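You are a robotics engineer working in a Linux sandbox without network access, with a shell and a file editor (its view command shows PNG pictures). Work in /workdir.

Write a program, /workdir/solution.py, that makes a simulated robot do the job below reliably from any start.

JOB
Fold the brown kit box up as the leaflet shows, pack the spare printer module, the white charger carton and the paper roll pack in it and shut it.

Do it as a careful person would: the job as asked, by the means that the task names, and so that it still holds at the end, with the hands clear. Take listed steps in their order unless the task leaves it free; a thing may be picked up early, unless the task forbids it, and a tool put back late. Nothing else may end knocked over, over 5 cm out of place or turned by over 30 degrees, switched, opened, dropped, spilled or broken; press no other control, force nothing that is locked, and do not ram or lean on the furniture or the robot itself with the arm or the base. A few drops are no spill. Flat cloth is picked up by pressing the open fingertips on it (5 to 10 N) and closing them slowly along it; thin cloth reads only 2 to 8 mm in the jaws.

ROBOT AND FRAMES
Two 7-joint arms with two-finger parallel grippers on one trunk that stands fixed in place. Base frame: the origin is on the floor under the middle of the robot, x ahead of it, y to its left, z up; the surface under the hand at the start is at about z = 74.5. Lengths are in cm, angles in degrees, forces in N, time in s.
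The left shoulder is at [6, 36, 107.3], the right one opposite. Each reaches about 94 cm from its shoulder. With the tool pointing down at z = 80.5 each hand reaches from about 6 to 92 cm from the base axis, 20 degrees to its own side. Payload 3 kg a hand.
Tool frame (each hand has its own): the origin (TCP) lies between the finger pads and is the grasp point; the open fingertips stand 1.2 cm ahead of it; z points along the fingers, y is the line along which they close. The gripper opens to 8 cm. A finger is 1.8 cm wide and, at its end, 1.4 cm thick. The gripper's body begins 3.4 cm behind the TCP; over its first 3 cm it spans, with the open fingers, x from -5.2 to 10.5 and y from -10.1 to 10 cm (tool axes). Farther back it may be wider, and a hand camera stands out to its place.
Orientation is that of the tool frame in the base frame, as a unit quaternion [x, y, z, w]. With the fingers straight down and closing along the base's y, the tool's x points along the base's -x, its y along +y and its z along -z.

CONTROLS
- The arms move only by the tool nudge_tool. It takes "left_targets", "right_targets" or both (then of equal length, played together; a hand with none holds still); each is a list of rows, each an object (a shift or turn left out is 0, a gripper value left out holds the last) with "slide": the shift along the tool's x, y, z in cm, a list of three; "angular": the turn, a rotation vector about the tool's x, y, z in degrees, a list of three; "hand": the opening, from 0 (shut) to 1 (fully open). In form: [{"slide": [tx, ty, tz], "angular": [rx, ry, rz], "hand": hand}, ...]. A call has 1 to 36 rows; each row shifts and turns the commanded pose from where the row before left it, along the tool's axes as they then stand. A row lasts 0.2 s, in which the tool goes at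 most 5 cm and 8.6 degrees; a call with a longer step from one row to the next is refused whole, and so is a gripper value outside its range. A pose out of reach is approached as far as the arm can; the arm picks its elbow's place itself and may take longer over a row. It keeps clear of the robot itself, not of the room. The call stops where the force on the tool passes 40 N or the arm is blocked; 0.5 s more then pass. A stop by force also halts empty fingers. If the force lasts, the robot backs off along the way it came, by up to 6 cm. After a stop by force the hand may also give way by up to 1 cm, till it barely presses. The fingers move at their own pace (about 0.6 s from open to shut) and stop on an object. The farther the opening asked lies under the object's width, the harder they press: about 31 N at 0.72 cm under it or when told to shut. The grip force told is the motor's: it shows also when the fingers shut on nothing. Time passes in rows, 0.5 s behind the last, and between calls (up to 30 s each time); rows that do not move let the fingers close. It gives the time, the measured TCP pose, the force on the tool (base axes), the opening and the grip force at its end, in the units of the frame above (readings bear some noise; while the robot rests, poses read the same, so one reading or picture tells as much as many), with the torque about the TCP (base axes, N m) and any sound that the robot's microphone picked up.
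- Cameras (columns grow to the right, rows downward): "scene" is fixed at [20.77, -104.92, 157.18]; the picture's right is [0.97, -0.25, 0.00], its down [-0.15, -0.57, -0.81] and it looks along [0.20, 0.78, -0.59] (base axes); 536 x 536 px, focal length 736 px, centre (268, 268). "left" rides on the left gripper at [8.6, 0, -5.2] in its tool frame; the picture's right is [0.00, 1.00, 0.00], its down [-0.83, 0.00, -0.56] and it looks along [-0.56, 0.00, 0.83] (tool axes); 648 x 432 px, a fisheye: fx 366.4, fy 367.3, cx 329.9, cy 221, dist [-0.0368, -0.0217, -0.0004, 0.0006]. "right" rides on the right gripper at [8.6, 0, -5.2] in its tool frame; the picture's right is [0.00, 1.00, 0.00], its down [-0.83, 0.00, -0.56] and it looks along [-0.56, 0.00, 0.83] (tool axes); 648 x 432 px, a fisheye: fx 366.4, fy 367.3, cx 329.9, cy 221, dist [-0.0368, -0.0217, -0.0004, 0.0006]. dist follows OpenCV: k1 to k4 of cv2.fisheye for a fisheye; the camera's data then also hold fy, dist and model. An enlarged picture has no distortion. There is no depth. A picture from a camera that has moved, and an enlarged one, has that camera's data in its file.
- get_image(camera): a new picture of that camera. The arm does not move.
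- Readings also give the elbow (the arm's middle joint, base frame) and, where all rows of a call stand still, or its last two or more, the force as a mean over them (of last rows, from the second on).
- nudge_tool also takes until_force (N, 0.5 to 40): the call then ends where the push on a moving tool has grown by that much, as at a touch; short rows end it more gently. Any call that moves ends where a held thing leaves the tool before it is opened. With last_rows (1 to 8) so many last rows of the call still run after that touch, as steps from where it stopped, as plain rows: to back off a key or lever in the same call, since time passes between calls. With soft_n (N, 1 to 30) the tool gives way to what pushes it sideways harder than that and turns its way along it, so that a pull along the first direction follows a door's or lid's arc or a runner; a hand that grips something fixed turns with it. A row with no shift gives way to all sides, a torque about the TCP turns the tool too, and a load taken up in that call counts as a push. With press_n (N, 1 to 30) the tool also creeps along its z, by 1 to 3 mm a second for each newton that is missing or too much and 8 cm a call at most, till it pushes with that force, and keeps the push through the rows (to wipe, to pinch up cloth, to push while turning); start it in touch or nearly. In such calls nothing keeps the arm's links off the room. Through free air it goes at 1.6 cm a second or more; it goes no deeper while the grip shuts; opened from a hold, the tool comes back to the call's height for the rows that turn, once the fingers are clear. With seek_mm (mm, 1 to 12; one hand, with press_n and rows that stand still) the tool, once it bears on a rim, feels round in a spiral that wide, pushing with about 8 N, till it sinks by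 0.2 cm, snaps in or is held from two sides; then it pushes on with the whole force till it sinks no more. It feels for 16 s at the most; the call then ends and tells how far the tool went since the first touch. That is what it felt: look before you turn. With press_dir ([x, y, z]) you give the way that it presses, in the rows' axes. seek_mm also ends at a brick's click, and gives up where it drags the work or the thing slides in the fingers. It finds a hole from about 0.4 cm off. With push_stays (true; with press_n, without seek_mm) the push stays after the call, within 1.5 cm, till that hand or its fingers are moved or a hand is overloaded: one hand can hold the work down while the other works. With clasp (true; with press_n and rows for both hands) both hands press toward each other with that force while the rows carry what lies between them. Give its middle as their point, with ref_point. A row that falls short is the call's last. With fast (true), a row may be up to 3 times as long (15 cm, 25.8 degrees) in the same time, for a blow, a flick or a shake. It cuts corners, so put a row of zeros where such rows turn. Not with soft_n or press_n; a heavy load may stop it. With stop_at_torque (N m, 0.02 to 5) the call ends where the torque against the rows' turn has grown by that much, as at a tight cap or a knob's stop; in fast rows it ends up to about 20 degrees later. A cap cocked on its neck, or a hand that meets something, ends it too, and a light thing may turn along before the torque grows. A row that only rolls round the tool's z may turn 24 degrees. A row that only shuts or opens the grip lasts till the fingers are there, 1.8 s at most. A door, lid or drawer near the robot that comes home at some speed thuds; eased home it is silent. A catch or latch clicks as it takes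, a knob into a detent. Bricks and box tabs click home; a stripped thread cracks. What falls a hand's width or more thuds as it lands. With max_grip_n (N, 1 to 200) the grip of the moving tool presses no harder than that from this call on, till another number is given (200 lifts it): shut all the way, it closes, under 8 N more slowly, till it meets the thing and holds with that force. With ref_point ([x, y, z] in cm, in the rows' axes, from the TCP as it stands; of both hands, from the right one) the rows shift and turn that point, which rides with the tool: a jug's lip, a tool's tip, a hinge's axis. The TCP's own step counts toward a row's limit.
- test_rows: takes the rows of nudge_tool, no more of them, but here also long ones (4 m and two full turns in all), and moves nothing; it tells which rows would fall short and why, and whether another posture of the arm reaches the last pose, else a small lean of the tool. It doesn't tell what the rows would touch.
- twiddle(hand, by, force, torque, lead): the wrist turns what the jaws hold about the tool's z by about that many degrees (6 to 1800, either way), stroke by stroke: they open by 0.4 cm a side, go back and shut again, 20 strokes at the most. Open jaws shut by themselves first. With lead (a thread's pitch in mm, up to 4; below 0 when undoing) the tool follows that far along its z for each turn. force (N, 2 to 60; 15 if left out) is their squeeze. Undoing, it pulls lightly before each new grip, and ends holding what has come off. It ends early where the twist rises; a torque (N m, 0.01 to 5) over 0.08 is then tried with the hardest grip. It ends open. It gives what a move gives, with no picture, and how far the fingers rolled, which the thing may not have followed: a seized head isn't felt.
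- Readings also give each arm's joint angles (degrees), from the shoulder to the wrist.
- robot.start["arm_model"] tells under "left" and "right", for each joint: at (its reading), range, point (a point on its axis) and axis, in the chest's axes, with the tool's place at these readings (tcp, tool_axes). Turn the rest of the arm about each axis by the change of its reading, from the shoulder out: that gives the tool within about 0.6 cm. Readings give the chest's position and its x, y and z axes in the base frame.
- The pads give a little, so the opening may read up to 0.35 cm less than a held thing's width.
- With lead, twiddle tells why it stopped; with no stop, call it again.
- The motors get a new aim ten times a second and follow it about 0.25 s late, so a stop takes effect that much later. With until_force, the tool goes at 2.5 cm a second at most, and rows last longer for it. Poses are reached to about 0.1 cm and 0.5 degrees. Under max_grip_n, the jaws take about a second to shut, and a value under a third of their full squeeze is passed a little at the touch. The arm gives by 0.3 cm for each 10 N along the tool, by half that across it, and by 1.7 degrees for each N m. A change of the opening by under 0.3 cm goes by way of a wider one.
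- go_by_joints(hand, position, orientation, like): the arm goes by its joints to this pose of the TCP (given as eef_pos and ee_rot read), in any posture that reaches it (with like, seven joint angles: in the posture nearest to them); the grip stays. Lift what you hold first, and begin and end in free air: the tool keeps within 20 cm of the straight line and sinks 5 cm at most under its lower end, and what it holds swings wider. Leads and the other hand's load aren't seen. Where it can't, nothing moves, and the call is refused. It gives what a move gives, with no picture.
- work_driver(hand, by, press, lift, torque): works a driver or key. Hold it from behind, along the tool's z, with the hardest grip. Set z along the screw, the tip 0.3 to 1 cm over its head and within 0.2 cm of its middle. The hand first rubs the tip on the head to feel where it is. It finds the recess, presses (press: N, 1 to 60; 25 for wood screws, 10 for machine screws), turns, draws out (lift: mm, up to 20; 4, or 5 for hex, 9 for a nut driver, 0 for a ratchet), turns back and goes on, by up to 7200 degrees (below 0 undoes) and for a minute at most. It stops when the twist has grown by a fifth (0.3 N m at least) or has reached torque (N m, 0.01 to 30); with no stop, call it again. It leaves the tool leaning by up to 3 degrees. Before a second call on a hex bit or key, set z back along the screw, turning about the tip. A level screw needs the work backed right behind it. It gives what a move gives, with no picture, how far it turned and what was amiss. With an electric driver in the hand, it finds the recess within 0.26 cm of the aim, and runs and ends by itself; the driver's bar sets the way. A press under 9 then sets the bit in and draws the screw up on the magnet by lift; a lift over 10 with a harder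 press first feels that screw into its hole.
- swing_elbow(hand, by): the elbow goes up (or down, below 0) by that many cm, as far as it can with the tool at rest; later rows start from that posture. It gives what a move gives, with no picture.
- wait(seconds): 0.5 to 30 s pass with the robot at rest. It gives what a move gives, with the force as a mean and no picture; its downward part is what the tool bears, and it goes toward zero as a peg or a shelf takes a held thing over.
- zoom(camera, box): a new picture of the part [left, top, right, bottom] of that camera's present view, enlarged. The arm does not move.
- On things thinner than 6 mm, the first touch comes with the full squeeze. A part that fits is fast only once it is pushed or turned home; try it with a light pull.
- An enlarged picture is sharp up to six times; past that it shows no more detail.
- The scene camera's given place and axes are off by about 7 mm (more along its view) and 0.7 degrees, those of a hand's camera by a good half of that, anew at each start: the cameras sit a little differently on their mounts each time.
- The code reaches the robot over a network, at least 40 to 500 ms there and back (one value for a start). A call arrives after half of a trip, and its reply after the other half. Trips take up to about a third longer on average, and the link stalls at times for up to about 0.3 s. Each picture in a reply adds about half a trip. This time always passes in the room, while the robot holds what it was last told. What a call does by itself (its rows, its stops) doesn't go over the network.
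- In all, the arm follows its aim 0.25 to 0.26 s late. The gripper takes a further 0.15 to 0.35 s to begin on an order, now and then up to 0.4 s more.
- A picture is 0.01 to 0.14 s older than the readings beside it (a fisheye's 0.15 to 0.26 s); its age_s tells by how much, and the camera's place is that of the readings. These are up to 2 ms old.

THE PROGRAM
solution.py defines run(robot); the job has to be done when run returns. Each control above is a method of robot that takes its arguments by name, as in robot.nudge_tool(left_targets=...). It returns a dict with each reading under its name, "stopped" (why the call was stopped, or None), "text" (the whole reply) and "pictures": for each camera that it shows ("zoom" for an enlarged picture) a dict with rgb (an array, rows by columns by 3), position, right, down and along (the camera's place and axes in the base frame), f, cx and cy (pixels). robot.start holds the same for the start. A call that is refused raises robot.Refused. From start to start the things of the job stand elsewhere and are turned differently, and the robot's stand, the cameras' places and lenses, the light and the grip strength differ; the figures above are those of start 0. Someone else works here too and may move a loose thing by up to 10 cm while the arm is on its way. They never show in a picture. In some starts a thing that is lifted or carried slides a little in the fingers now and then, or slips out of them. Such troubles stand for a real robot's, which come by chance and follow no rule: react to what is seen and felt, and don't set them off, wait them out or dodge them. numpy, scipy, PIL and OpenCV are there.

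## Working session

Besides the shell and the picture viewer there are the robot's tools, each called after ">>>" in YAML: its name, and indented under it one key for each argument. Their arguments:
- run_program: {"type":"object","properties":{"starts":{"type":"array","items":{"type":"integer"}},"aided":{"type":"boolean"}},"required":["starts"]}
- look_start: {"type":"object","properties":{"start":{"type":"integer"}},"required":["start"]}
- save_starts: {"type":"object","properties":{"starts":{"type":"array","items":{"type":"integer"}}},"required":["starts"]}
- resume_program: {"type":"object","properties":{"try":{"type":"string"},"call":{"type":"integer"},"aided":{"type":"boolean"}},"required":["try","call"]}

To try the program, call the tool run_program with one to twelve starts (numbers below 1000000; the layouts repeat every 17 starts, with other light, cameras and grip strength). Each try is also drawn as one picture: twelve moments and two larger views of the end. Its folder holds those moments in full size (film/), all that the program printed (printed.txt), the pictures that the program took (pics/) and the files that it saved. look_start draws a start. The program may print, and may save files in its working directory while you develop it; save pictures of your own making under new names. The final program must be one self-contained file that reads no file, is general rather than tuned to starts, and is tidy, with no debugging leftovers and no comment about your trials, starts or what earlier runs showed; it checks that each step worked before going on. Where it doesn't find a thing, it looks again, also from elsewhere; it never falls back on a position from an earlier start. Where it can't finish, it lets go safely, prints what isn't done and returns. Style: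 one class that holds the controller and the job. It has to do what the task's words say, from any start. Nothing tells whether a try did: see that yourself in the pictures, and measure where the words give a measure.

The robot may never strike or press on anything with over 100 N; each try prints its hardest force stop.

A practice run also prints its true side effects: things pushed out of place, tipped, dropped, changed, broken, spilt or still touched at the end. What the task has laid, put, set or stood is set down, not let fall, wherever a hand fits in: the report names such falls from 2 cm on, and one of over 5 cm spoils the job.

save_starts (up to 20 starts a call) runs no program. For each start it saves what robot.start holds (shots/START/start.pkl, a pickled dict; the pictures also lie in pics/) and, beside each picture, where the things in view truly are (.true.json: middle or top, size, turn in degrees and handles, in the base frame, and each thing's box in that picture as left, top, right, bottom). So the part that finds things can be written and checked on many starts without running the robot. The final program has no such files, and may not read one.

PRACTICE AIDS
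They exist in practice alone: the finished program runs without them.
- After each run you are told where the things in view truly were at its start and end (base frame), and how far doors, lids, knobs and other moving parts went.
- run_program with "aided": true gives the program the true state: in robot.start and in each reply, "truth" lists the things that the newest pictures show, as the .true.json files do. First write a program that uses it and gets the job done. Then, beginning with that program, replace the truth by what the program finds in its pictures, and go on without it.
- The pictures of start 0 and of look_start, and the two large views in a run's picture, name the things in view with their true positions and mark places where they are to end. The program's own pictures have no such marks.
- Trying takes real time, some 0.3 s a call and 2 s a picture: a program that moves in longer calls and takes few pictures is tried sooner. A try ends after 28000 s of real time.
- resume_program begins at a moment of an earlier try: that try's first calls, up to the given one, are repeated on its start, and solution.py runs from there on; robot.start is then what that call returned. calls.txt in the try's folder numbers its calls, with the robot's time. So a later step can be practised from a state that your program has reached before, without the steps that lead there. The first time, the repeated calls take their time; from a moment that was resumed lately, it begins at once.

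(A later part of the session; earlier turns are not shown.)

View /workdir/runs/063_start12/film.png

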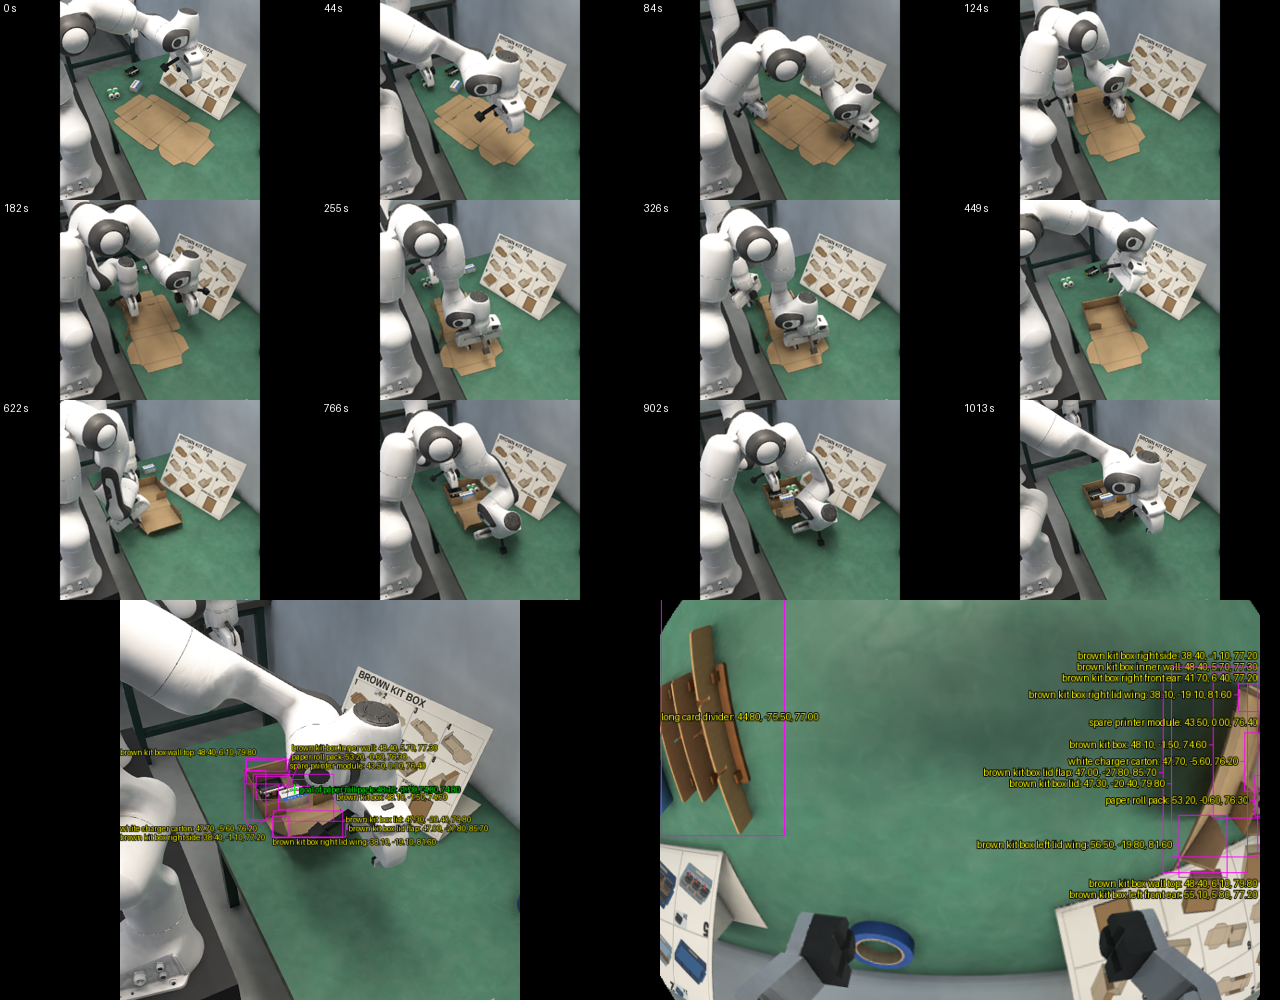

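```bash
cd /workdir; ls; cat mk.sh exp.sh lg.sh; wc -l src/*
```

```text
base.py
e1.py
exp.sh
exp_ears.py
exp_sides.py
kin.py
last.sh
lg.sh
main.py
maps.py
mk.sh
ortho.py
pics
runs
shots
solution.py
src
src_063
start0
steps.py
steps_ok_055.py
t_col.py
t_lay.py
t_see.py
#!/bin/bash
# ./mk.sh final | ./mk.sh [run call] ; env STOP, V
cd /workdir; cat src/a_head.py src/b_ctl.py src/c_see.py src/d_job.py > solution.py
if [ "$1" != final ]; then
  if [ -n "$1" ]; then S=$(base64 -w0 runs/$1/state_$2.pkl); else S=""; fi
  echo "STATE='$S'; OFFSET=${2:-0}; STOP='$STOP'; VERBOSE=${V:-0}" >> solution.py; cat src/dev.py >> solution.py
fi
python3 -c "import ast;ast.parse(open('solution.py').read())"
#!/bin/bash
# ./exp.sh run call file : dev build with an experiment appended
./mk.sh $1 $2; cat $3 >> solution.py
#!/bin/bash
# ./lg.sh run from to : the log lines of these calls, shortened
d=$(ls -d runs/$1* | head -1); [ -n "$4" ] && d=runs/$1_start$4
awk -v a=$2 -v b=$3 '/^#/{n=substr($1,2)+0} n>=a && n<=b' $d/log.txt | grep -v 'shoot:' | sed -e 's/STOP stopped in row \([0-9]*\) (\([lr]\)[a-z]* hand): the force on the tool changed.*/TOUCH\1\2/' -e 's/STOP stopped in row \([0-9]*\) (\([lr]\)[a-z]* hand): the force on the tool passed.*/FORCESTOP\1\2/' -e 's/  */ /g' -e 's/\[ /[/g' -e 's/ \]/]/g' | cut -c1-${W:-260}
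  174 src/a_head.py
  163 src/b_ctl.py
  265 src/c_see.py
  653 src/d_job.py
   70 src/dev.py
 1325 total
```

```bash
cd /workdir; cat src/a_head.py src/b_ctl.py
```

```text
"""Folds the kit box as its leaflet shows, packs three things in it and shuts it.

Lengths are in cm, angles in degrees, forces in N. The box frame has its origin on the table under
the middle of the box's floor; Y points to the front wall and X to the far side, away from the robot.
"""
from types import SimpleNamespace

import cv2
import numpy as np
from scipy.ndimage import map_coordinates
from scipy.optimize import least_squares, minimize
from scipy.spatial.transform import Rotation

X, Y, UP = np.eye(3)
DOWN = -UP
TABLE = 74.5
HANDS = ('left', 'right')

# The robot, with points of the hand in its tool frame.
SHOULDER = {'left': np.array([6., 36.]), 'right': np.array([6., -36.])}
LEAST_HEADING = {'left': -45., 'right': 70.}  # where each wrist's range of camera headings begins
TIP = np.array([0, 0, 1.2])
BACK_CORNER = np.array([-.9, 0, 1.2])  # the fingertips' edge away from the camera
CAMERA_CORNER = np.array([.9, 0, 1.2])
CAMERA = np.array([8.6, 0, -5.2])
CAMERA_AXES = np.array([[0, 1, 0], [-.8272, 0, -.562], [-.562, 0, .8272]]).T
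HAND_OUTLINE = np.array([(x, y, -3.4) for x in (-3, 3) for y in (-10.1, 10.1)] + [(10.5, -2, -3.4), (10.5, 2, -3.4)]
                        + [(x, y, -18) for x in (-6, 6) for y in (-6, 6)])
WIDEST = 8.

# The blank, lying flat: each panel's parent, a point of its crease, its outward direction, its outline.
CARD = .28
PANELS = {
    'floor': (None, None, None, [(-9.65, -7.88), (9.65, -7.88), (9.65, 7.88), (-9.65, 7.88)]),
    'front wall': ('floor', (0, 7.88), Y, [(-9.75, 7.88), (9.75, 7.88), (9.75, 13), (-9.75, 13)]),
    'wall top': ('front wall', (0, 13), Y, [(-9.35, 13), (9.35, 13), (9.35, 13.7), (-9.35, 13.7)]),
    'inner wall': ('wall top', (0, 13.7), Y, [(-9.35, 13.7), (9.35, 13.7), (9.1, 18.65), (-9.1, 18.65)]),
    'back wall': ('floor', (0, -7.88), -Y, [(-9.65, -7.88), (9.65, -7.88), (9.65, -13.05), (-9.65, -13.05)]),
    'lid': ('back wall', (0, -13.05), -Y, [(-9.2, -13.05), (9.2, -13.05), (9.2, -27.85), (-9.2, -27.85)]),
    'flap': ('lid', (0, -27.85), -Y, [(-8.7, -27.85), (8.7, -27.85), (7.5, -32.15), (-7.5, -32.15)]),
}
SIDES = {'near': -1, 'far': 1}
ENDS = {'back': -1, 'front': 1}
for _side, _x in SIDES.items():
    PANELS[f'{_side} side'] = ('floor', (9.66 * _x, 0), X * _x, np.multiply(
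        [(9.66, -7.7), (14.7, -7.7), (14.7, 7.7), (9.66, 7.7)], (_x, 1)))
    PANELS[f'{_side} wing'] = ('lid', (9.2 * _x, 0), X * _x, np.multiply(
        [(9.2, -13.7), (10, -13.9), (10.9, -14.5), (11.8, -15.5), (12.7, -16.9), (13.45, -18.4),
         (13.45, -25.6), (9.2, -27.25)], (_x, 1)))
    PANELS[f'{_side} tab'] = ('inner wall', (0, 18.65), Y, np.multiply(
        [(3.6, 18.65), (7, 18.65), (6.8, 18.95), (3.8, 18.95)], (_x, 1)))
    for _end, _y in ENDS.items():
        PANELS[f'{_side} {_end} ear'] = (f'{_side} side', (0, 7.55 * _y), Y * _y, np.multiply(
            [(9.95, 7.55), (14.55, 7.55), (14.55, 11.6), (13.55, 13.55), (9.95, 13.55)], (_x, _y)))

# What is packed: size (the jaws close across its second figure), place in the box,
# how far off its middle it is gripped, and how far the fingertips reach down its sides.
MODULE, CARTON, ROLLS = 'printer module', 'charger carton', 'paper roll pack'
THINGS = {
    MODULE: SimpleNamespace(size=(7.1, 5.6, 3.2), place=(-4.7, 1.25), off=0., depth=1.6),
    CARTON: SimpleNamespace(size=(7., 4.5, 2.8), place=(0., -4.3), off=.6, depth=1.5),
    ROLLS: SimpleNamespace(size=(6., 5.7, 3.), place=(5.1, 1.2), off=0., depth=1.9),
}

# The places (x, y, heading) at which both arms can work on the box without meeting each other,
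# with the points of the box frame that card or hands reach there on the leaflet's side.
STATIONS = {
    'near side': ((42, -10, -5), [(15.5, 13.5, 0), (15.5, -13.5, 0), (14.5, -25.6, 0)]),
    'far side': ((42, -16, -8), [(26.2, -3.5, 2.6), (26.2, -7.5, 2.6), (15.5, 13.5, 0), (14.5, -25.6, 0)]),
    'far front ear': ((42, -16, -8), [(24.2, 18, 4), (21.4, 20.8, 4), (24.8, 7.1, 5.3), (14.5, -25.6, 0)]),
    'walls': ((42, -16, -8), [(10.5, 19, 0), (14, -13.5, 0), (14.5, -25.6, 0)]),
    'far back ear': ((42, -16, -8), [(25.4, -9, 7.2), (25.4, -15, 7.2), (14.5, -25.6, 0)]),
    'far wing': ((43, -8, -5), [(21.2, -19, 0), (21.2, -25, 0), (11, 8, 0)]),
    'lid': ((50, -2, -5), [(11.5, 8, 0), (12.5, -8, 0), (12.5, -36, 0)]),
}
LEAFLET_SLOPE = .65  # how far its face leans back for each cm of height

# Pictures are redrawn as maps of the table's plane, with a colour class for each cell.
CELL = .125
UNSEEN, MAT, BROWN, PALE, GREEN, BLUE, YELLOW, RED, DARK = range(9)


def unit(vector):
    return np.asarray(vector, float) / np.linalg.norm(vector)


def cos_sin(angle):
    return np.cos(np.radians(angle)), np.sin(np.radians(angle))


def level(heading):
    """The level unit vector with this heading."""
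    return np.array([*cos_sin(heading), 0.])


def upright(angle):
    """The unit vector of the YZ plane that is raised from Y by this angle."""
    return np.array([0., *cos_sin(angle)])


def turn(axis, angle):
    return Rotation.from_rotvec(unit(axis) * angle, degrees=True).as_matrix()


def pointing_down(camera, toward=X, lean=0.):
    """Tool axes with the fingers down and the camera on the given side, the hand leant toward a side."""
    return turn(np.cross(UP, toward), lean) @ np.column_stack([camera, np.cross(DOWN, camera), DOWN])


def rows_along(start, way, step, swing):
    """Rows of nudge_tool along a list of (position, axes[, opening]), each with the pose it leads to."""
    (position, axes), rows = start, []
    for goal, goal_axes, *opening in way:
        spin = Rotation.from_matrix(axes.T @ goal_axes).as_rotvec(degrees=True)
        count = max(1, int(np.ceil(max(np.linalg.norm(goal - position) / step, np.linalg.norm(spin) / swing))))
        shift = (goal - position) / count
        for _ in range(count):
            row = {'slide': (axes.T @ shift).tolist(), 'angular': (spin / count).tolist()}
            if opening:
                row['hand'] = float(np.clip(opening[0] / WIDEST, 0, 1))
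            position = position + shift
            axes = axes @ Rotation.from_rotvec(spin / count, degrees=True).as_matrix()
            rows.append((row, position, axes))
    return rows


def project(picture, rays):
    """Pixels of a fisheye picture for rays given in the camera's axes."""
    radius = np.maximum(np.hypot(rays[..., 0], rays[..., 1]), 1e-9)
    angle = np.arctan2(radius, rays[..., 2])
    scale = angle * np.polyval([*picture['dist'][::-1], 1], angle ** 2) / radius
    return np.stack([picture['cx'] - .5 + picture['f'] * rays[..., 0] * scale,
                     picture['cy'] - .5 + picture['fy'] * rays[..., 1] * scale], -1).astype(np.float32)


def shadow(points, eye):
    """Where points seem to lie on the table as seen from the eye."""
    return eye[:2] + (points[..., :2] - eye[:2]) * (eye[2] - TABLE) / (eye[2] - points[..., 2:])


def placed(points, place):
    """Base coordinates of points of a body that stands on the table at (x, y, heading)."""
    return np.asarray(points, float) @ turn(UP, place[2]).T + [place[0], place[1], TABLE]


def folded(folds):
    """Each panel's rotation and shift from its flat position, for the given crease angles.

    The roll-over goes with the front wall, which only stands upright once it is locked.
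    """
    frames = {}
    folds = {**folds, 'wall top': np.interp(folds['front wall'], (10, 50, 80), (0, 40, 81)),
             'inner wall': np.interp(folds['front wall'], (50, 80), (0, 99))}
    for name, (parent, crease, outward, _) in PANELS.items():
        if parent is None:
            frames[name] = np.eye(3), np.zeros(3)
            continue
        axes, shift = frames[parent]
        hinge, bend = np.array([*crease, CARD / 2]), turn(np.cross(outward, UP), folds[name])
        frames[name] = axes @ bend, shift + axes @ (hinge - bend @ hinge)
    return frames


def prism(outline, height):
    return np.array([[(*corner, z) for corner in outline] for z in (0, height)], float)


def disc_mean(mask, radius):
    """The share of set cells within this radius of each cell."""
    size = 2 * int(radius / CELL) + 1
    disc = cv2.getStructuringElement(cv2.MORPH_ELLIPSE, (size, size)).astype(np.float32)
    return cv2.filter2D(mask.astype(np.float32), -1, disc / disc.sum())


class KitBoxPacker:
    """The controller and the job. A step that goes wrong raises RuntimeError or returns False."""

    def __init__(self, robot):
        self.robot, self.reply = robot, robot.start
        self.aim = {hand: self.pose(hand) for hand in HANDS}  # the commanded poses
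        self.mounts = {hand: np.zeros(6) for hand in HANDS}  # each camera's shift and turn on its mount
        self.rim_spots = {name: self.spots_along(np.array(panel[3], float)) for name, panel in PANELS.items()}
        self.place = np.array([45., -15., 0.])  # the box's x, y and heading; found in the survey
        self.folds = {name: 0. for name in PANELS if name != 'floor'}
        self.things = {}  # where each thing was seen last
        self.leaflet = None
        self.stations = {}
        self.holding = False  # whether the left hand pinches a wall
        self.clicks = 0

    # ------------------------------------------------------------------ moving

    @property
    def axes(self):
        return turn(UP, self.place[2])

    def pose(self, hand):
        return (np.array(self.reply[f'{hand}_eef_pos'], float),
                Rotation.from_quat(self.reply[f'{hand}_ee_rot']).as_matrix())

    def force(self, hand):
        return np.array(self.reply.get(f'{hand}_mean force', self.reply[f'{hand}_force']), float)

    def put(self, axes, point, where):
        """The tool pose with these axes that has a point of the tool at a place, all in the box frame."""
        return placed(np.asarray(where, float) - axes @ point, self.place), self.axes @ axes

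    def where(self, hand, point=(0, 0, 0), measured=False):
        """Where a point of the tool is, in the box frame."""
        position, axes = self.pose(hand) if measured else self.aim[hand]
        return self.axes.T @ (position + axes @ point - placed((0, 0, 0), self.place))

    def move(self, step=4., swing=8., rest=0, exact=True, **orders):
        """Leads one or both hands along their ways; tells whether a touch ended the move."""
        rows = {hand: rows_along(self.aim[hand], orders.pop(hand), step, swing) for hand in HANDS if hand in orders}
        count = max(map(len, rows.values())) + rest
        for way in rows.values():
            way += [({}, *way[-1][1:])] * (count - len(way))
        for first in range(0, count, 36):
            parts = {hand: way[first:first + 36] for hand, way in rows.items()}
            self.reply = self.robot.nudge_tool(
                **{f'{hand}_targets': [row for row, _, _ in part] for hand, part in parts.items()}, **orders)
            stopped = self.reply['stopped']
            self.clicks += sum(line.count('click') for line in self.reply['text'].split('\n') if 'heard' in line)
            missed = [self.follow(hand, part, orders) for hand, part in parts.items()]
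            if stopped and 'until_force' not in orders:
                raise RuntimeError(stopped)
            if exact and any(missed):
                raise RuntimeError('a pose was out of reach')
            if stopped:
                return True
        return False

    def follow(self, hand, rows, orders):
        """Keeps track of a hand's commanded pose after a call; tells whether it fell short."""
        position, axes = self.pose(hand)
        short, stopped = f'{hand} hand out of reach' in self.reply['text'], self.reply['stopped']
        if short or stopped and 'until_force' not in orders:
            self.aim[hand] = position, axes
        elif stopped:
            passed = rows_along(self.aim[hand], [row[1:] for row in rows], .02, 8.)
            self.aim[hand] = min(passed, key=lambda row: np.linalg.norm(row[1] - position))[1:]
        else:
            self.aim[hand] = rows[-1][1:]
        if 'press_n' in orders:
            aim, aim_axes = self.aim[hand]
            push = aim_axes @ orders['press_dir']
            self.aim[hand] = aim + push * ((position - aim) @ push + .025 * orders['press_n']), aim_axes
        return short and np.linalg.norm(position - rows[-1][1]) > .6

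    def go(self, hand, *way, **orders):
        return self.move(**{hand: list(way)}, **orders)

    def shift(self, hand, by, **orders):
        """Shifts a hand by a vector of the box frame."""
        position, axes = self.aim[hand]
        return self.go(hand, (position + self.axes @ by, axes), **orders)

    def stay(self, hand, rows, **orders):
        self.go(hand, self.aim[hand], rest=rows - 1, **orders)

    def grip(self, hand, opening, **orders):
        self.go(hand, (*self.aim[hand], opening), rest=5, **orders)
        return self.reply[f'{hand}_opening']

    def pressing(self, hand, direction, force):
        return dict(press_n=force, press_dir=(self.aim[hand][1].T @ self.axes @ direction).tolist())

    @staticmethod
    def wrist_way(hand, start, end):
        """Tool axes between two others, with the wrist turning the way that its range allows."""
        def split(axes):
            tilt = Rotation.align_vectors([axes[:, 2]], [DOWN])[0]
            camera = tilt.inv().apply(axes[:, 0])
            return np.array([*tilt.as_rotvec(),
                             (np.degrees(np.arctan2(camera[1], camera[0])) - LEAST_HEADING[hand]) % 360
                             + LEAST_HEADING[hand]])

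        return [Rotation.from_rotvec(mix[:3]).as_matrix() @ pointing_down(level(mix[3]))
                for mix in np.linspace(split(start), split(end), 5)[1:]]

    def travel(self, height=14., exact=True, **goals):
        """Takes hands up to this height over the table, across and down to their goals."""
        ways = {}
        for hand, (goal, goal_axes, *opening) in goals.items():
            position, axes = self.aim[hand]
            start, end = (np.array([*point[:2], max(point[2], TABLE + height)]) for point in (position, goal))
            across = zip(np.linspace(start, end, 5)[1:], self.wrist_way(hand, axes, goal_axes))
            ways[hand] = [(start, axes), *((*pose, *opening) for pose in across), (goal, goal_axes)]
        self.move(**ways, rest=1, exact=exact)
        self.aim.update({hand: self.pose(hand) for hand in goals})

    def fly(self, hand, goal, height=14.):
        """Travels to just over a pose, then settles into it with the drift of the flight taken out."""
        self.travel(height, **{hand: (goal[0] + .7 * UP, *goal[1:])})
        self.go(hand, goal, step=.5)

    def untwist(self):
        """Brings back the elbow of each arm that has wound itself up and whose hand is in free air."""
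        for hand in HANDS:
            (position, axes), joints = self.aim[hand], self.reply[f'{hand}_joint angles']
            if position[2] > TABLE + 24 and joints[0] * joints[2] < -800:
                share = (joints[0] + joints[2]) / 2
                self.reply = self.robot.go_by_joints(
                    hand=hand, position=position.tolist(), orientation=Rotation.from_matrix(axes).as_quat().tolist(),
                    like=[share, -15, share, joints[3], 0, *joints[5:]])
                self.aim[hand] = self.pose(hand)

    @staticmethod
    def standby(hand):
        return np.array([44., 30. if hand == 'left' else -48., TABLE + 26]), pointing_down(-X)

    def pin(self, hand, spot, axes, opening, force):
        """Holds the card down with the fingertips at a spot of the box frame."""
        lowest = CAMERA_CORNER if axes[2, 0] < 0 else BACK_CORNER
        self.fly(hand, (*self.put(axes, lowest, (*spot, 1.2)), opening))
        self.touch_down(hand, force)

    def touch_down(self, hand, force):
        if not self.shift(hand, 3 * DOWN, step=.4, until_force=3):
            raise RuntimeError('there was nothing to press on')
        self.stay(hand, 6, push_stays=True, **self.pressing(hand, DOWN, force))

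    def unpin(self, hand):
        """Takes the load off a pressing hand. A stop by force as the card comes free does no harm."""
        self.shift(hand, .9 * UP, step=.3, until_force=40)
        self.aim[hand] = self.pose(hand)

    def let_go(self):
        """Lets go of the box and takes both hands up and away."""
        if self.holding:
            self.release()
        for hand in HANDS:
            if self.aim[hand][0][2] < TABLE + 12:
                self.unpin(hand)
        self.travel(20., exact=False, **{hand: self.standby(hand) for hand in HANDS})
```

```bash
cd /workdir; cat src/c_see.py
```

```text
    # ------------------------------------------------------------------ seeing

    def shoot(self, hand, centre, half=40):
        """Takes a picture with a hand's camera and redraws it as a map of the table around the centre."""
        picture = self.robot.get_image(camera=hand)['pictures'][hand]
        return self.redraw(picture, hand, self.reply[f'{hand}_opening'], centre, half)

    def redraw(self, picture, hand, opening, centre, half):
        shot = SimpleNamespace(hand=hand, corner=np.asarray(centre[:2], float) - half, picture=picture)
        shot.eye, shot.axes = self.camera(shot, self.mounts[hand])
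        classes, brownness = self.classify(picture['rgb'])
        for side in (-1, 1):
            finger = np.array([(x * width, side * (opening / 2 + y), z) for x in (-1, 1)
                               for width, thickness, z in ((.9, 1.4, 1.2), (1.3, 2.8, -3.4)) for y in (0, thickness)])
            outline = cv2.convexHull(project(picture, (finger - CAMERA) @ CAMERA_AXES)).astype(np.int32)
            cv2.fillConvexPoly(classes, outline, UNSEEN)
            cv2.polylines(classes, [outline], True, UNSEEN, 44)
        steps = np.arange(0, 2 * half, CELL)
        cells = np.stack(np.broadcast_arrays(shot.corner[0] + steps, shot.corner[1] + steps[:, None], TABLE), -1)
        pixels = project(picture, (cells - shot.eye) @ shot.axes)
        shot.classes = cv2.remap(classes, pixels, None, cv2.INTER_NEAREST)
        shot.brownness = cv2.remap(brownness, pixels, None, cv2.INTER_LINEAR)
        shot.card = (shot.classes == BROWN).astype(np.float32) - (shot.classes == MAT)
        return shot

    @staticmethod
    def camera(shot, mount):
        """The camera's place and axes, with the shift and turn of its mount put right."""
        axes = np.column_stack([shot.picture[key] for key in ('right', 'down', 'along')])
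        return (shot.picture['position'] + axes @ mount[:3],
                axes @ Rotation.from_rotvec(mount[3:], degrees=True).as_matrix())

    @staticmethod
    def classify(rgb):
        """Each pixel's colour class, and a measure that runs from -1 on the mat to 1 on card."""
        red, green, blue = np.moveaxis(cv2.GaussianBlur(rgb.astype(np.float32), (0, 0), .8) + 6, -1, 0)
        tint = np.stack([(green - red) / (green + red), (green - blue) / (green + blue)], -1)
        bright = (red + green + blue) / 3
        on_mat = (tint[..., 0] > .08) & (tint[..., 1] > 0) & (bright > 35)
        on_card = (tint[..., 0] < -.03) & (tint[..., 1] > .07) & (tint[..., 1] < .25) & (bright > 50)
        mat = np.median(tint[on_mat], 0) if on_mat.sum() > 2000 else np.array([.2, .08])
        card = np.median(tint[on_card], 0) if on_card.sum() > 4000 else mat + [-.28, .05]
        grey = (mat + card) / 2 - [.06, .105]
        samples = [mat, card, grey, mat + [.16, .1], grey + [.3, -.25], grey + [-.08, .55], grey + [-.5, 0]]
        classes = np.argmin([np.sum((tint - sample) ** 2, -1) for sample in samples], 0).astype(np.uint8) + MAT
        lit = np.median(bright[on_mat]) if on_mat.any() else bright.mean()
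        classes[(classes == PALE) & (bright < .62 * lit) | (bright < .22 * lit)] = DARK
        return classes, (1 - 2 * (tint[..., 0] - card[0]) / (mat[0] - card[0])).astype(np.float32)

    @staticmethod
    def fill(shot, bodies, shape=None, corner=None):
        """The cells of a map that convex bodies, given by their corners, cover."""
        mask = np.zeros(shape or shot.classes.shape, np.uint8)
        for corners in bodies:
            cells = (shadow(corners.reshape(-1, 3), shot.eye) - (shot.corner if corner is None else corner)) / CELL
            cv2.fillConvexPoly(mask, cv2.convexHull(np.round(cells * 16).astype(np.int32)), 1, shift=4)
        return mask

    def silhouette(self, shot, place, folds):
        return self.fill(shot, [placed(prism(PANELS[name][3], CARD) @ axes.T + shift, place)
                                for name, (axes, shift) in folded(folds).items()])

    def rim(self, place, folds):
        """Points along all panels' edges, on both faces of the card, and the edges' directions."""
        points, directions = [], []
        for name, (axes, shift) in folded(folds).items():
            spots, along = self.rim_spots[name]
            points.append(spots @ axes.T + shift)
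            directions.append(along @ axes.T)
        return placed(np.concatenate(points, 1), place), np.concatenate(directions) @ turn(UP, place[2]).T

    @staticmethod
    def spots_along(outline):
        spots, along = [], []
        for start, end in zip(outline, np.roll(outline, -1, 0)):
            length = np.linalg.norm(end - start)
            for distance in np.arange(.45, length - .4, .5):
                spots.append(start + (end - start) * distance / length)
                along.append((*(end - start) / length, 0))
        return prism(spots, CARD), np.array(along)

    def match_edges(self, shot, place, folds, reach):
        """Pairs the model's outline with the places where card gives way to the mat."""
        def read(cells, where, order=0):
            return map_coordinates(cells, np.moveaxis((where - shot.corner) / CELL, -1, 0)[::-1], order=order)

        points, directions = self.rim(place, folds)
        seen = shadow(points, shot.eye)
        normals = (shadow(points[0] + .01 * directions, shot.eye) - seen[0])[:, ::-1] * [1, -1]
        lengths = np.linalg.norm(normals, axis=1, keepdims=True)
        normals /= np.maximum(lengths, 1e-9)
        covered, middle = self.silhouette(shot, place, folds), seen.mean(0)
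        normals[read(covered, middle + .45 * normals) > 0] *= -1
        outer = np.where((np.sum((seen[1] - seen[0]) * normals, 1) > 0)[:, None], seen[1], seen[0])
        free = lengths[:, 0] > .003
        for distance in (.2, .5, .9):
            free &= read(covered, outer + distance * normals) == 0
        for distance in (-.9, .9):
            free &= np.isin(read(shot.classes, outer + distance * normals), (MAT, BROWN))
        offsets = np.arange(-reach - .4, reach + .45, .1)
        lines = outer[:, None] + offsets[:, None] * normals[:, None]
        value, kind = read(shot.brownness, lines, 1), read(shot.classes, lines)
        crossing = (value[:, 4:-5] > 0) & (value[:, 5:-4] <= 0) & (kind[:, 1:-8] == BROWN) & (kind[:, 9:] == MAT)
        nearest = np.argmin(np.where(crossing, np.abs(offsets[4:-5]), np.inf), 1) + 4
        index = np.flatnonzero(free & crossing.any(1))
        inside, outside = value[index, nearest[index]], value[index, nearest[index] + 1]
        found = lines[index, nearest[index]] + (.1 * inside / (inside - outside))[:, None] * normals[index]
        rays = (np.column_stack([found, np.full(len(found), TABLE)]) - shot.eye) @ shot.axes
        return SimpleNamespace(index=index, normals=normals[index], rays=rays, wanted=int(free.sum()))

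    def fit_box(self, shots, place, folds, hands=()):
        """Refines the box's place, its bent creases and the mounts of these hands' cameras from the outline.

        Returns them with the share of the outline that lies where the model has it.
        """
        loose = [name for name, angle in folds.items() if angle]
        start = np.concatenate([place, [folds[name] for name in loose], *(self.mounts[hand] for hand in hands)])
        spread = np.concatenate([[50.] * 3, [6.] * len(loose), [.5] * 6 * len(hands)])

        def unpack(values):
            mounts = dict(zip(hands, values[3 + len(loose):].reshape(-1, 6)))
            return values[:3], {**folds, **dict(zip(loose, values[3:]))}, {**self.mounts, **mounts}

        def gaps(values):
            place, folds, mounts = unpack(values)
            points, result = self.rim(place, folds)[0], []
            for shot, match in zip(shots, matches):
                eye, axes = self.camera(shot, mounts[shot.hand])
                away = shadow(points[:, match.index], eye) - shadow(eye + match.rays @ axes.T, eye)
                result.append(np.sum(away * match.normals, -1).max(0))
            return np.concatenate(result)

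        values = start
        for reach in (1.6, 1., .6, .3):
            matches = [self.match_edges(shot, *unpack(values)[:2], reach + .6 * bool(hands)) for shot in shots]
            if sum(len(match.index) for match in matches) < 30:
                return (*unpack(start), 0.)
            values = least_squares(lambda v: np.concatenate([gaps(v), .12 * (v - start) / spread]), values,
                                   loss='cauchy', f_scale=reach / 3, x_scale=spread.clip(0, 6), max_nfev=6).x
        return (*unpack(values), np.sum(np.abs(gaps(values)) < .25) / sum(match.wanted for match in matches))

    def search_box(self, shot, headings):
        """The place, anywhere on the map, at which the box in its present shape covers the most card."""
        def coarse(cells):
            return cv2.resize(cells.astype(np.float32), None, fx=.25, fy=.25, interpolation=cv2.INTER_AREA)

        card, best = cv2.copyMakeBorder(coarse(shot.card), *[20] * 4, cv2.BORDER_CONSTANT, value=0), None
        middle = shot.corner + CELL * len(shot.card) / 2
        for heading in headings:
            mask = coarse(self.silhouette(shot, (*middle, heading), self.folds))
            left, top, width, height = cv2.boundingRect((mask > 0).astype(np.uint8))
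            scores = cv2.matchTemplate(card, mask[top:top + height, left:left + width], cv2.TM_CCORR)
            _, score, _, spot = cv2.minMaxLoc(scores)
            if best is None or score > best[0]:
                best = score, np.array([*(middle + 4 * CELL * (np.subtract(spot, (left, top)) - 20)), heading])
        return best[1]

    def locate(self, shot, *unsure):
        """Finds the box in a shot, with the angles of the unsure creases; tells whether it was found."""
        for search in (False, True):
            place = self.search_box(shot, self.place[2] + np.arange(-45, 46, 3)) if search else self.place
            place, folds, _, share = self.fit_box([shot], place, self.folds)
            for name in unsure:
                expected = self.folds[name]
                folds[name] = max(np.arange(-31. if 'ear' in name.split() else 1., 112, 4), key=lambda angle: (
                    np.sum(shot.card * self.silhouette(shot, place, {**folds, name: angle})) * CELL ** 2
                    - .03 * abs(angle - expected)))
            if unsure:
                place, folds, _, share = self.fit_box([shot], place, folds)
            if share > .7:
                self.place, self.folds = place, folds
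                return True
        return False

    def find_thing(self, shot, name, near=None, within=14., floor=0.):
        """A thing's place (x, y, heading of its first side) in a shot, or None."""
        classes = shot.classes
        pale, neutral = classes == PALE, np.isin(classes, (PALE, DARK))
        if name == MODULE:
            evidence = disc_mean(classes == DARK, 2.8) / .7
        elif name == CARTON:
            evidence = (.6 * disc_mean(pale | (classes == BLUE), 2.6) - 2 * disc_mean(classes == GREEN, 3.5)
                        + np.minimum(.4, 4 * disc_mean(classes == BLUE, 3.5)))
        else:
            evidence = np.minimum(disc_mean(classes == GREEN, 3.2) / .35, disc_mean(pale, 3.2) / .25).clip(0, 1.2)
        ring = (disc_mean(neutral, 8) * 64 - disc_mean(neutral, 6) * 36) / 28
        allowed = np.zeros_like(classes)
        if np.any(classes == MAT):
            mat = cv2.morphologyEx((classes == MAT).astype(np.uint8), cv2.MORPH_OPEN, np.ones((9, 9)))
            cv2.fillConvexPoly(allowed, cv2.convexHull(cv2.findNonZero(mat)), 1)
        if near is not None:
            seen = (shadow(np.array([*near[:2], TABLE + 2]), shot.eye) - shot.corner) / CELL
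            allowed &= cv2.circle(np.zeros_like(classes), seen.astype(int).tolist(), int(within / CELL), 1, -1)
        _, score, _, spot = cv2.minMaxLoc((evidence - 1.5 * ring) * allowed)
        if score < .4:
            return None
        return self.fit_thing(shot, name, shot.corner + CELL * np.array(spot), floor)

    def fit_thing(self, shot, name, spot, floor):
        length, width, height = THINGS[name].size
        if name == ROLLS:
            body = np.array([(x * ((length - height) / 2 + height / 2 * np.sin(t)), y * width / 2,
                              height / 2 * (1 + np.cos(t)))
                             for x in (-1, 1) for y in (-1, 1) for t in np.linspace(0, np.pi, 7)])
        else:
            body = prism([(x * length / 2, y * width / 2) for x in (-1, 1) for y in (-1, 1)], height)
        size, corner = int(18 / CELL), spot - 9
        centre = ((corner - shot.corner) / CELL + (size - 1) / 2).tolist()

        def patch(cells):
            return cv2.getRectSubPix(cells.astype(np.float32), (size, size), centre)

        own = {MODULE: (DARK, PALE, YELLOW), CARTON: (PALE, BLUE, DARK), ROLLS: (PALE, GREEN, DARK)}[name]
        signs = cv2.GaussianBlur(patch(np.isin(shot.classes, own) - np.abs(shot.card)), (0, 0), 1.5)

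        def cover(place):
            return self.fill(shot, [placed(body + floor * UP, place)], signs.shape, corner)

        def misfit(place):
            return -np.sum(signs * cover(place))

        middle = spot + (shot.eye[:2] - spot) * (floor + height / 2) / (shot.eye[2] - TABLE)
        starts = sorted(((*middle, heading) for heading in range(0, 180, 15)), key=misfit)[:4]
        place = min((minimize(misfit, start, method='Nelder-Mead', options=dict(
            initial_simplex=start + np.vstack([np.zeros(3), np.diag([.6, .6, 8])]), xatol=.03, fatol=2))
            for start in starts), key=lambda result: result.fun).x
        if name == ROLLS:
            band = np.argwhere(patch(shot.classes == GREEN) * cover(place) > .5)[:, ::-1]
            if len(band) > 20 and np.var(band @ level(place[2])[:2]) < np.var(band @ level(place[2] + 90)[:2]):
                place[2] += 90
        return place if -misfit(place) > .45 * cover(place).sum() else None

    @staticmethod
    def borders(shots, before, after):
        """The points at which, going away from the robot, one colour class gives way to another."""
        points = []
        for shot in shots:
            first, second = (np.isin(shot.classes, kinds) for kinds in (before, after))
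            step = first[:, :-12] & first[:, 3:-9] & second[:, 8:-4] & second[:, 12:]
            points.append(shot.corner + CELL * (np.argwhere(step[::4])[:, ::-1] * [1, 4] + [6, 0]))
        return np.concatenate(points)

    def find_leaflet(self, shots):
        """The ends of the leaflet's foot, the right one first, or None."""
        points = self.borders(shots, (MAT,), (PALE,))
        points = points[(points[:, 0] > 50) & (points[:, 0] < 90) & (points[:, 1] > -62)]
        best = points[:0]
        for heading in range(-40, 41):
            depth = points @ level(heading)[:2]
            counts, edges = np.histogram(depth, np.arange(0, 130, .5))
            middle = edges[np.argmax(np.convolve(counts, [1, 2, 1], 'same'))] + .25
            if np.sum(np.abs(depth - middle) < .75) > len(best):
                best = points[np.abs(depth - middle) < .75]
        if len(best) < 60:
            return None
        line, ends = np.polyfit(best[:, 1], best[:, 0], 1), np.percentile(best[:, 1], [1, 99])
        return np.column_stack([np.polyval(line, ends), ends])

    def find_table_edge(self, shots):
        """The x at which the table begins."""
        points = self.borders(shots, (PALE, DARK), (MAT,))
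        points = points[(points[:, 0] < 48) & (points[:, 1] > -55)]
        counts, edges = np.histogram(points[:, 0], np.arange(0, 50, 1.5))
        return edges[np.argmax(counts)] + .75
```

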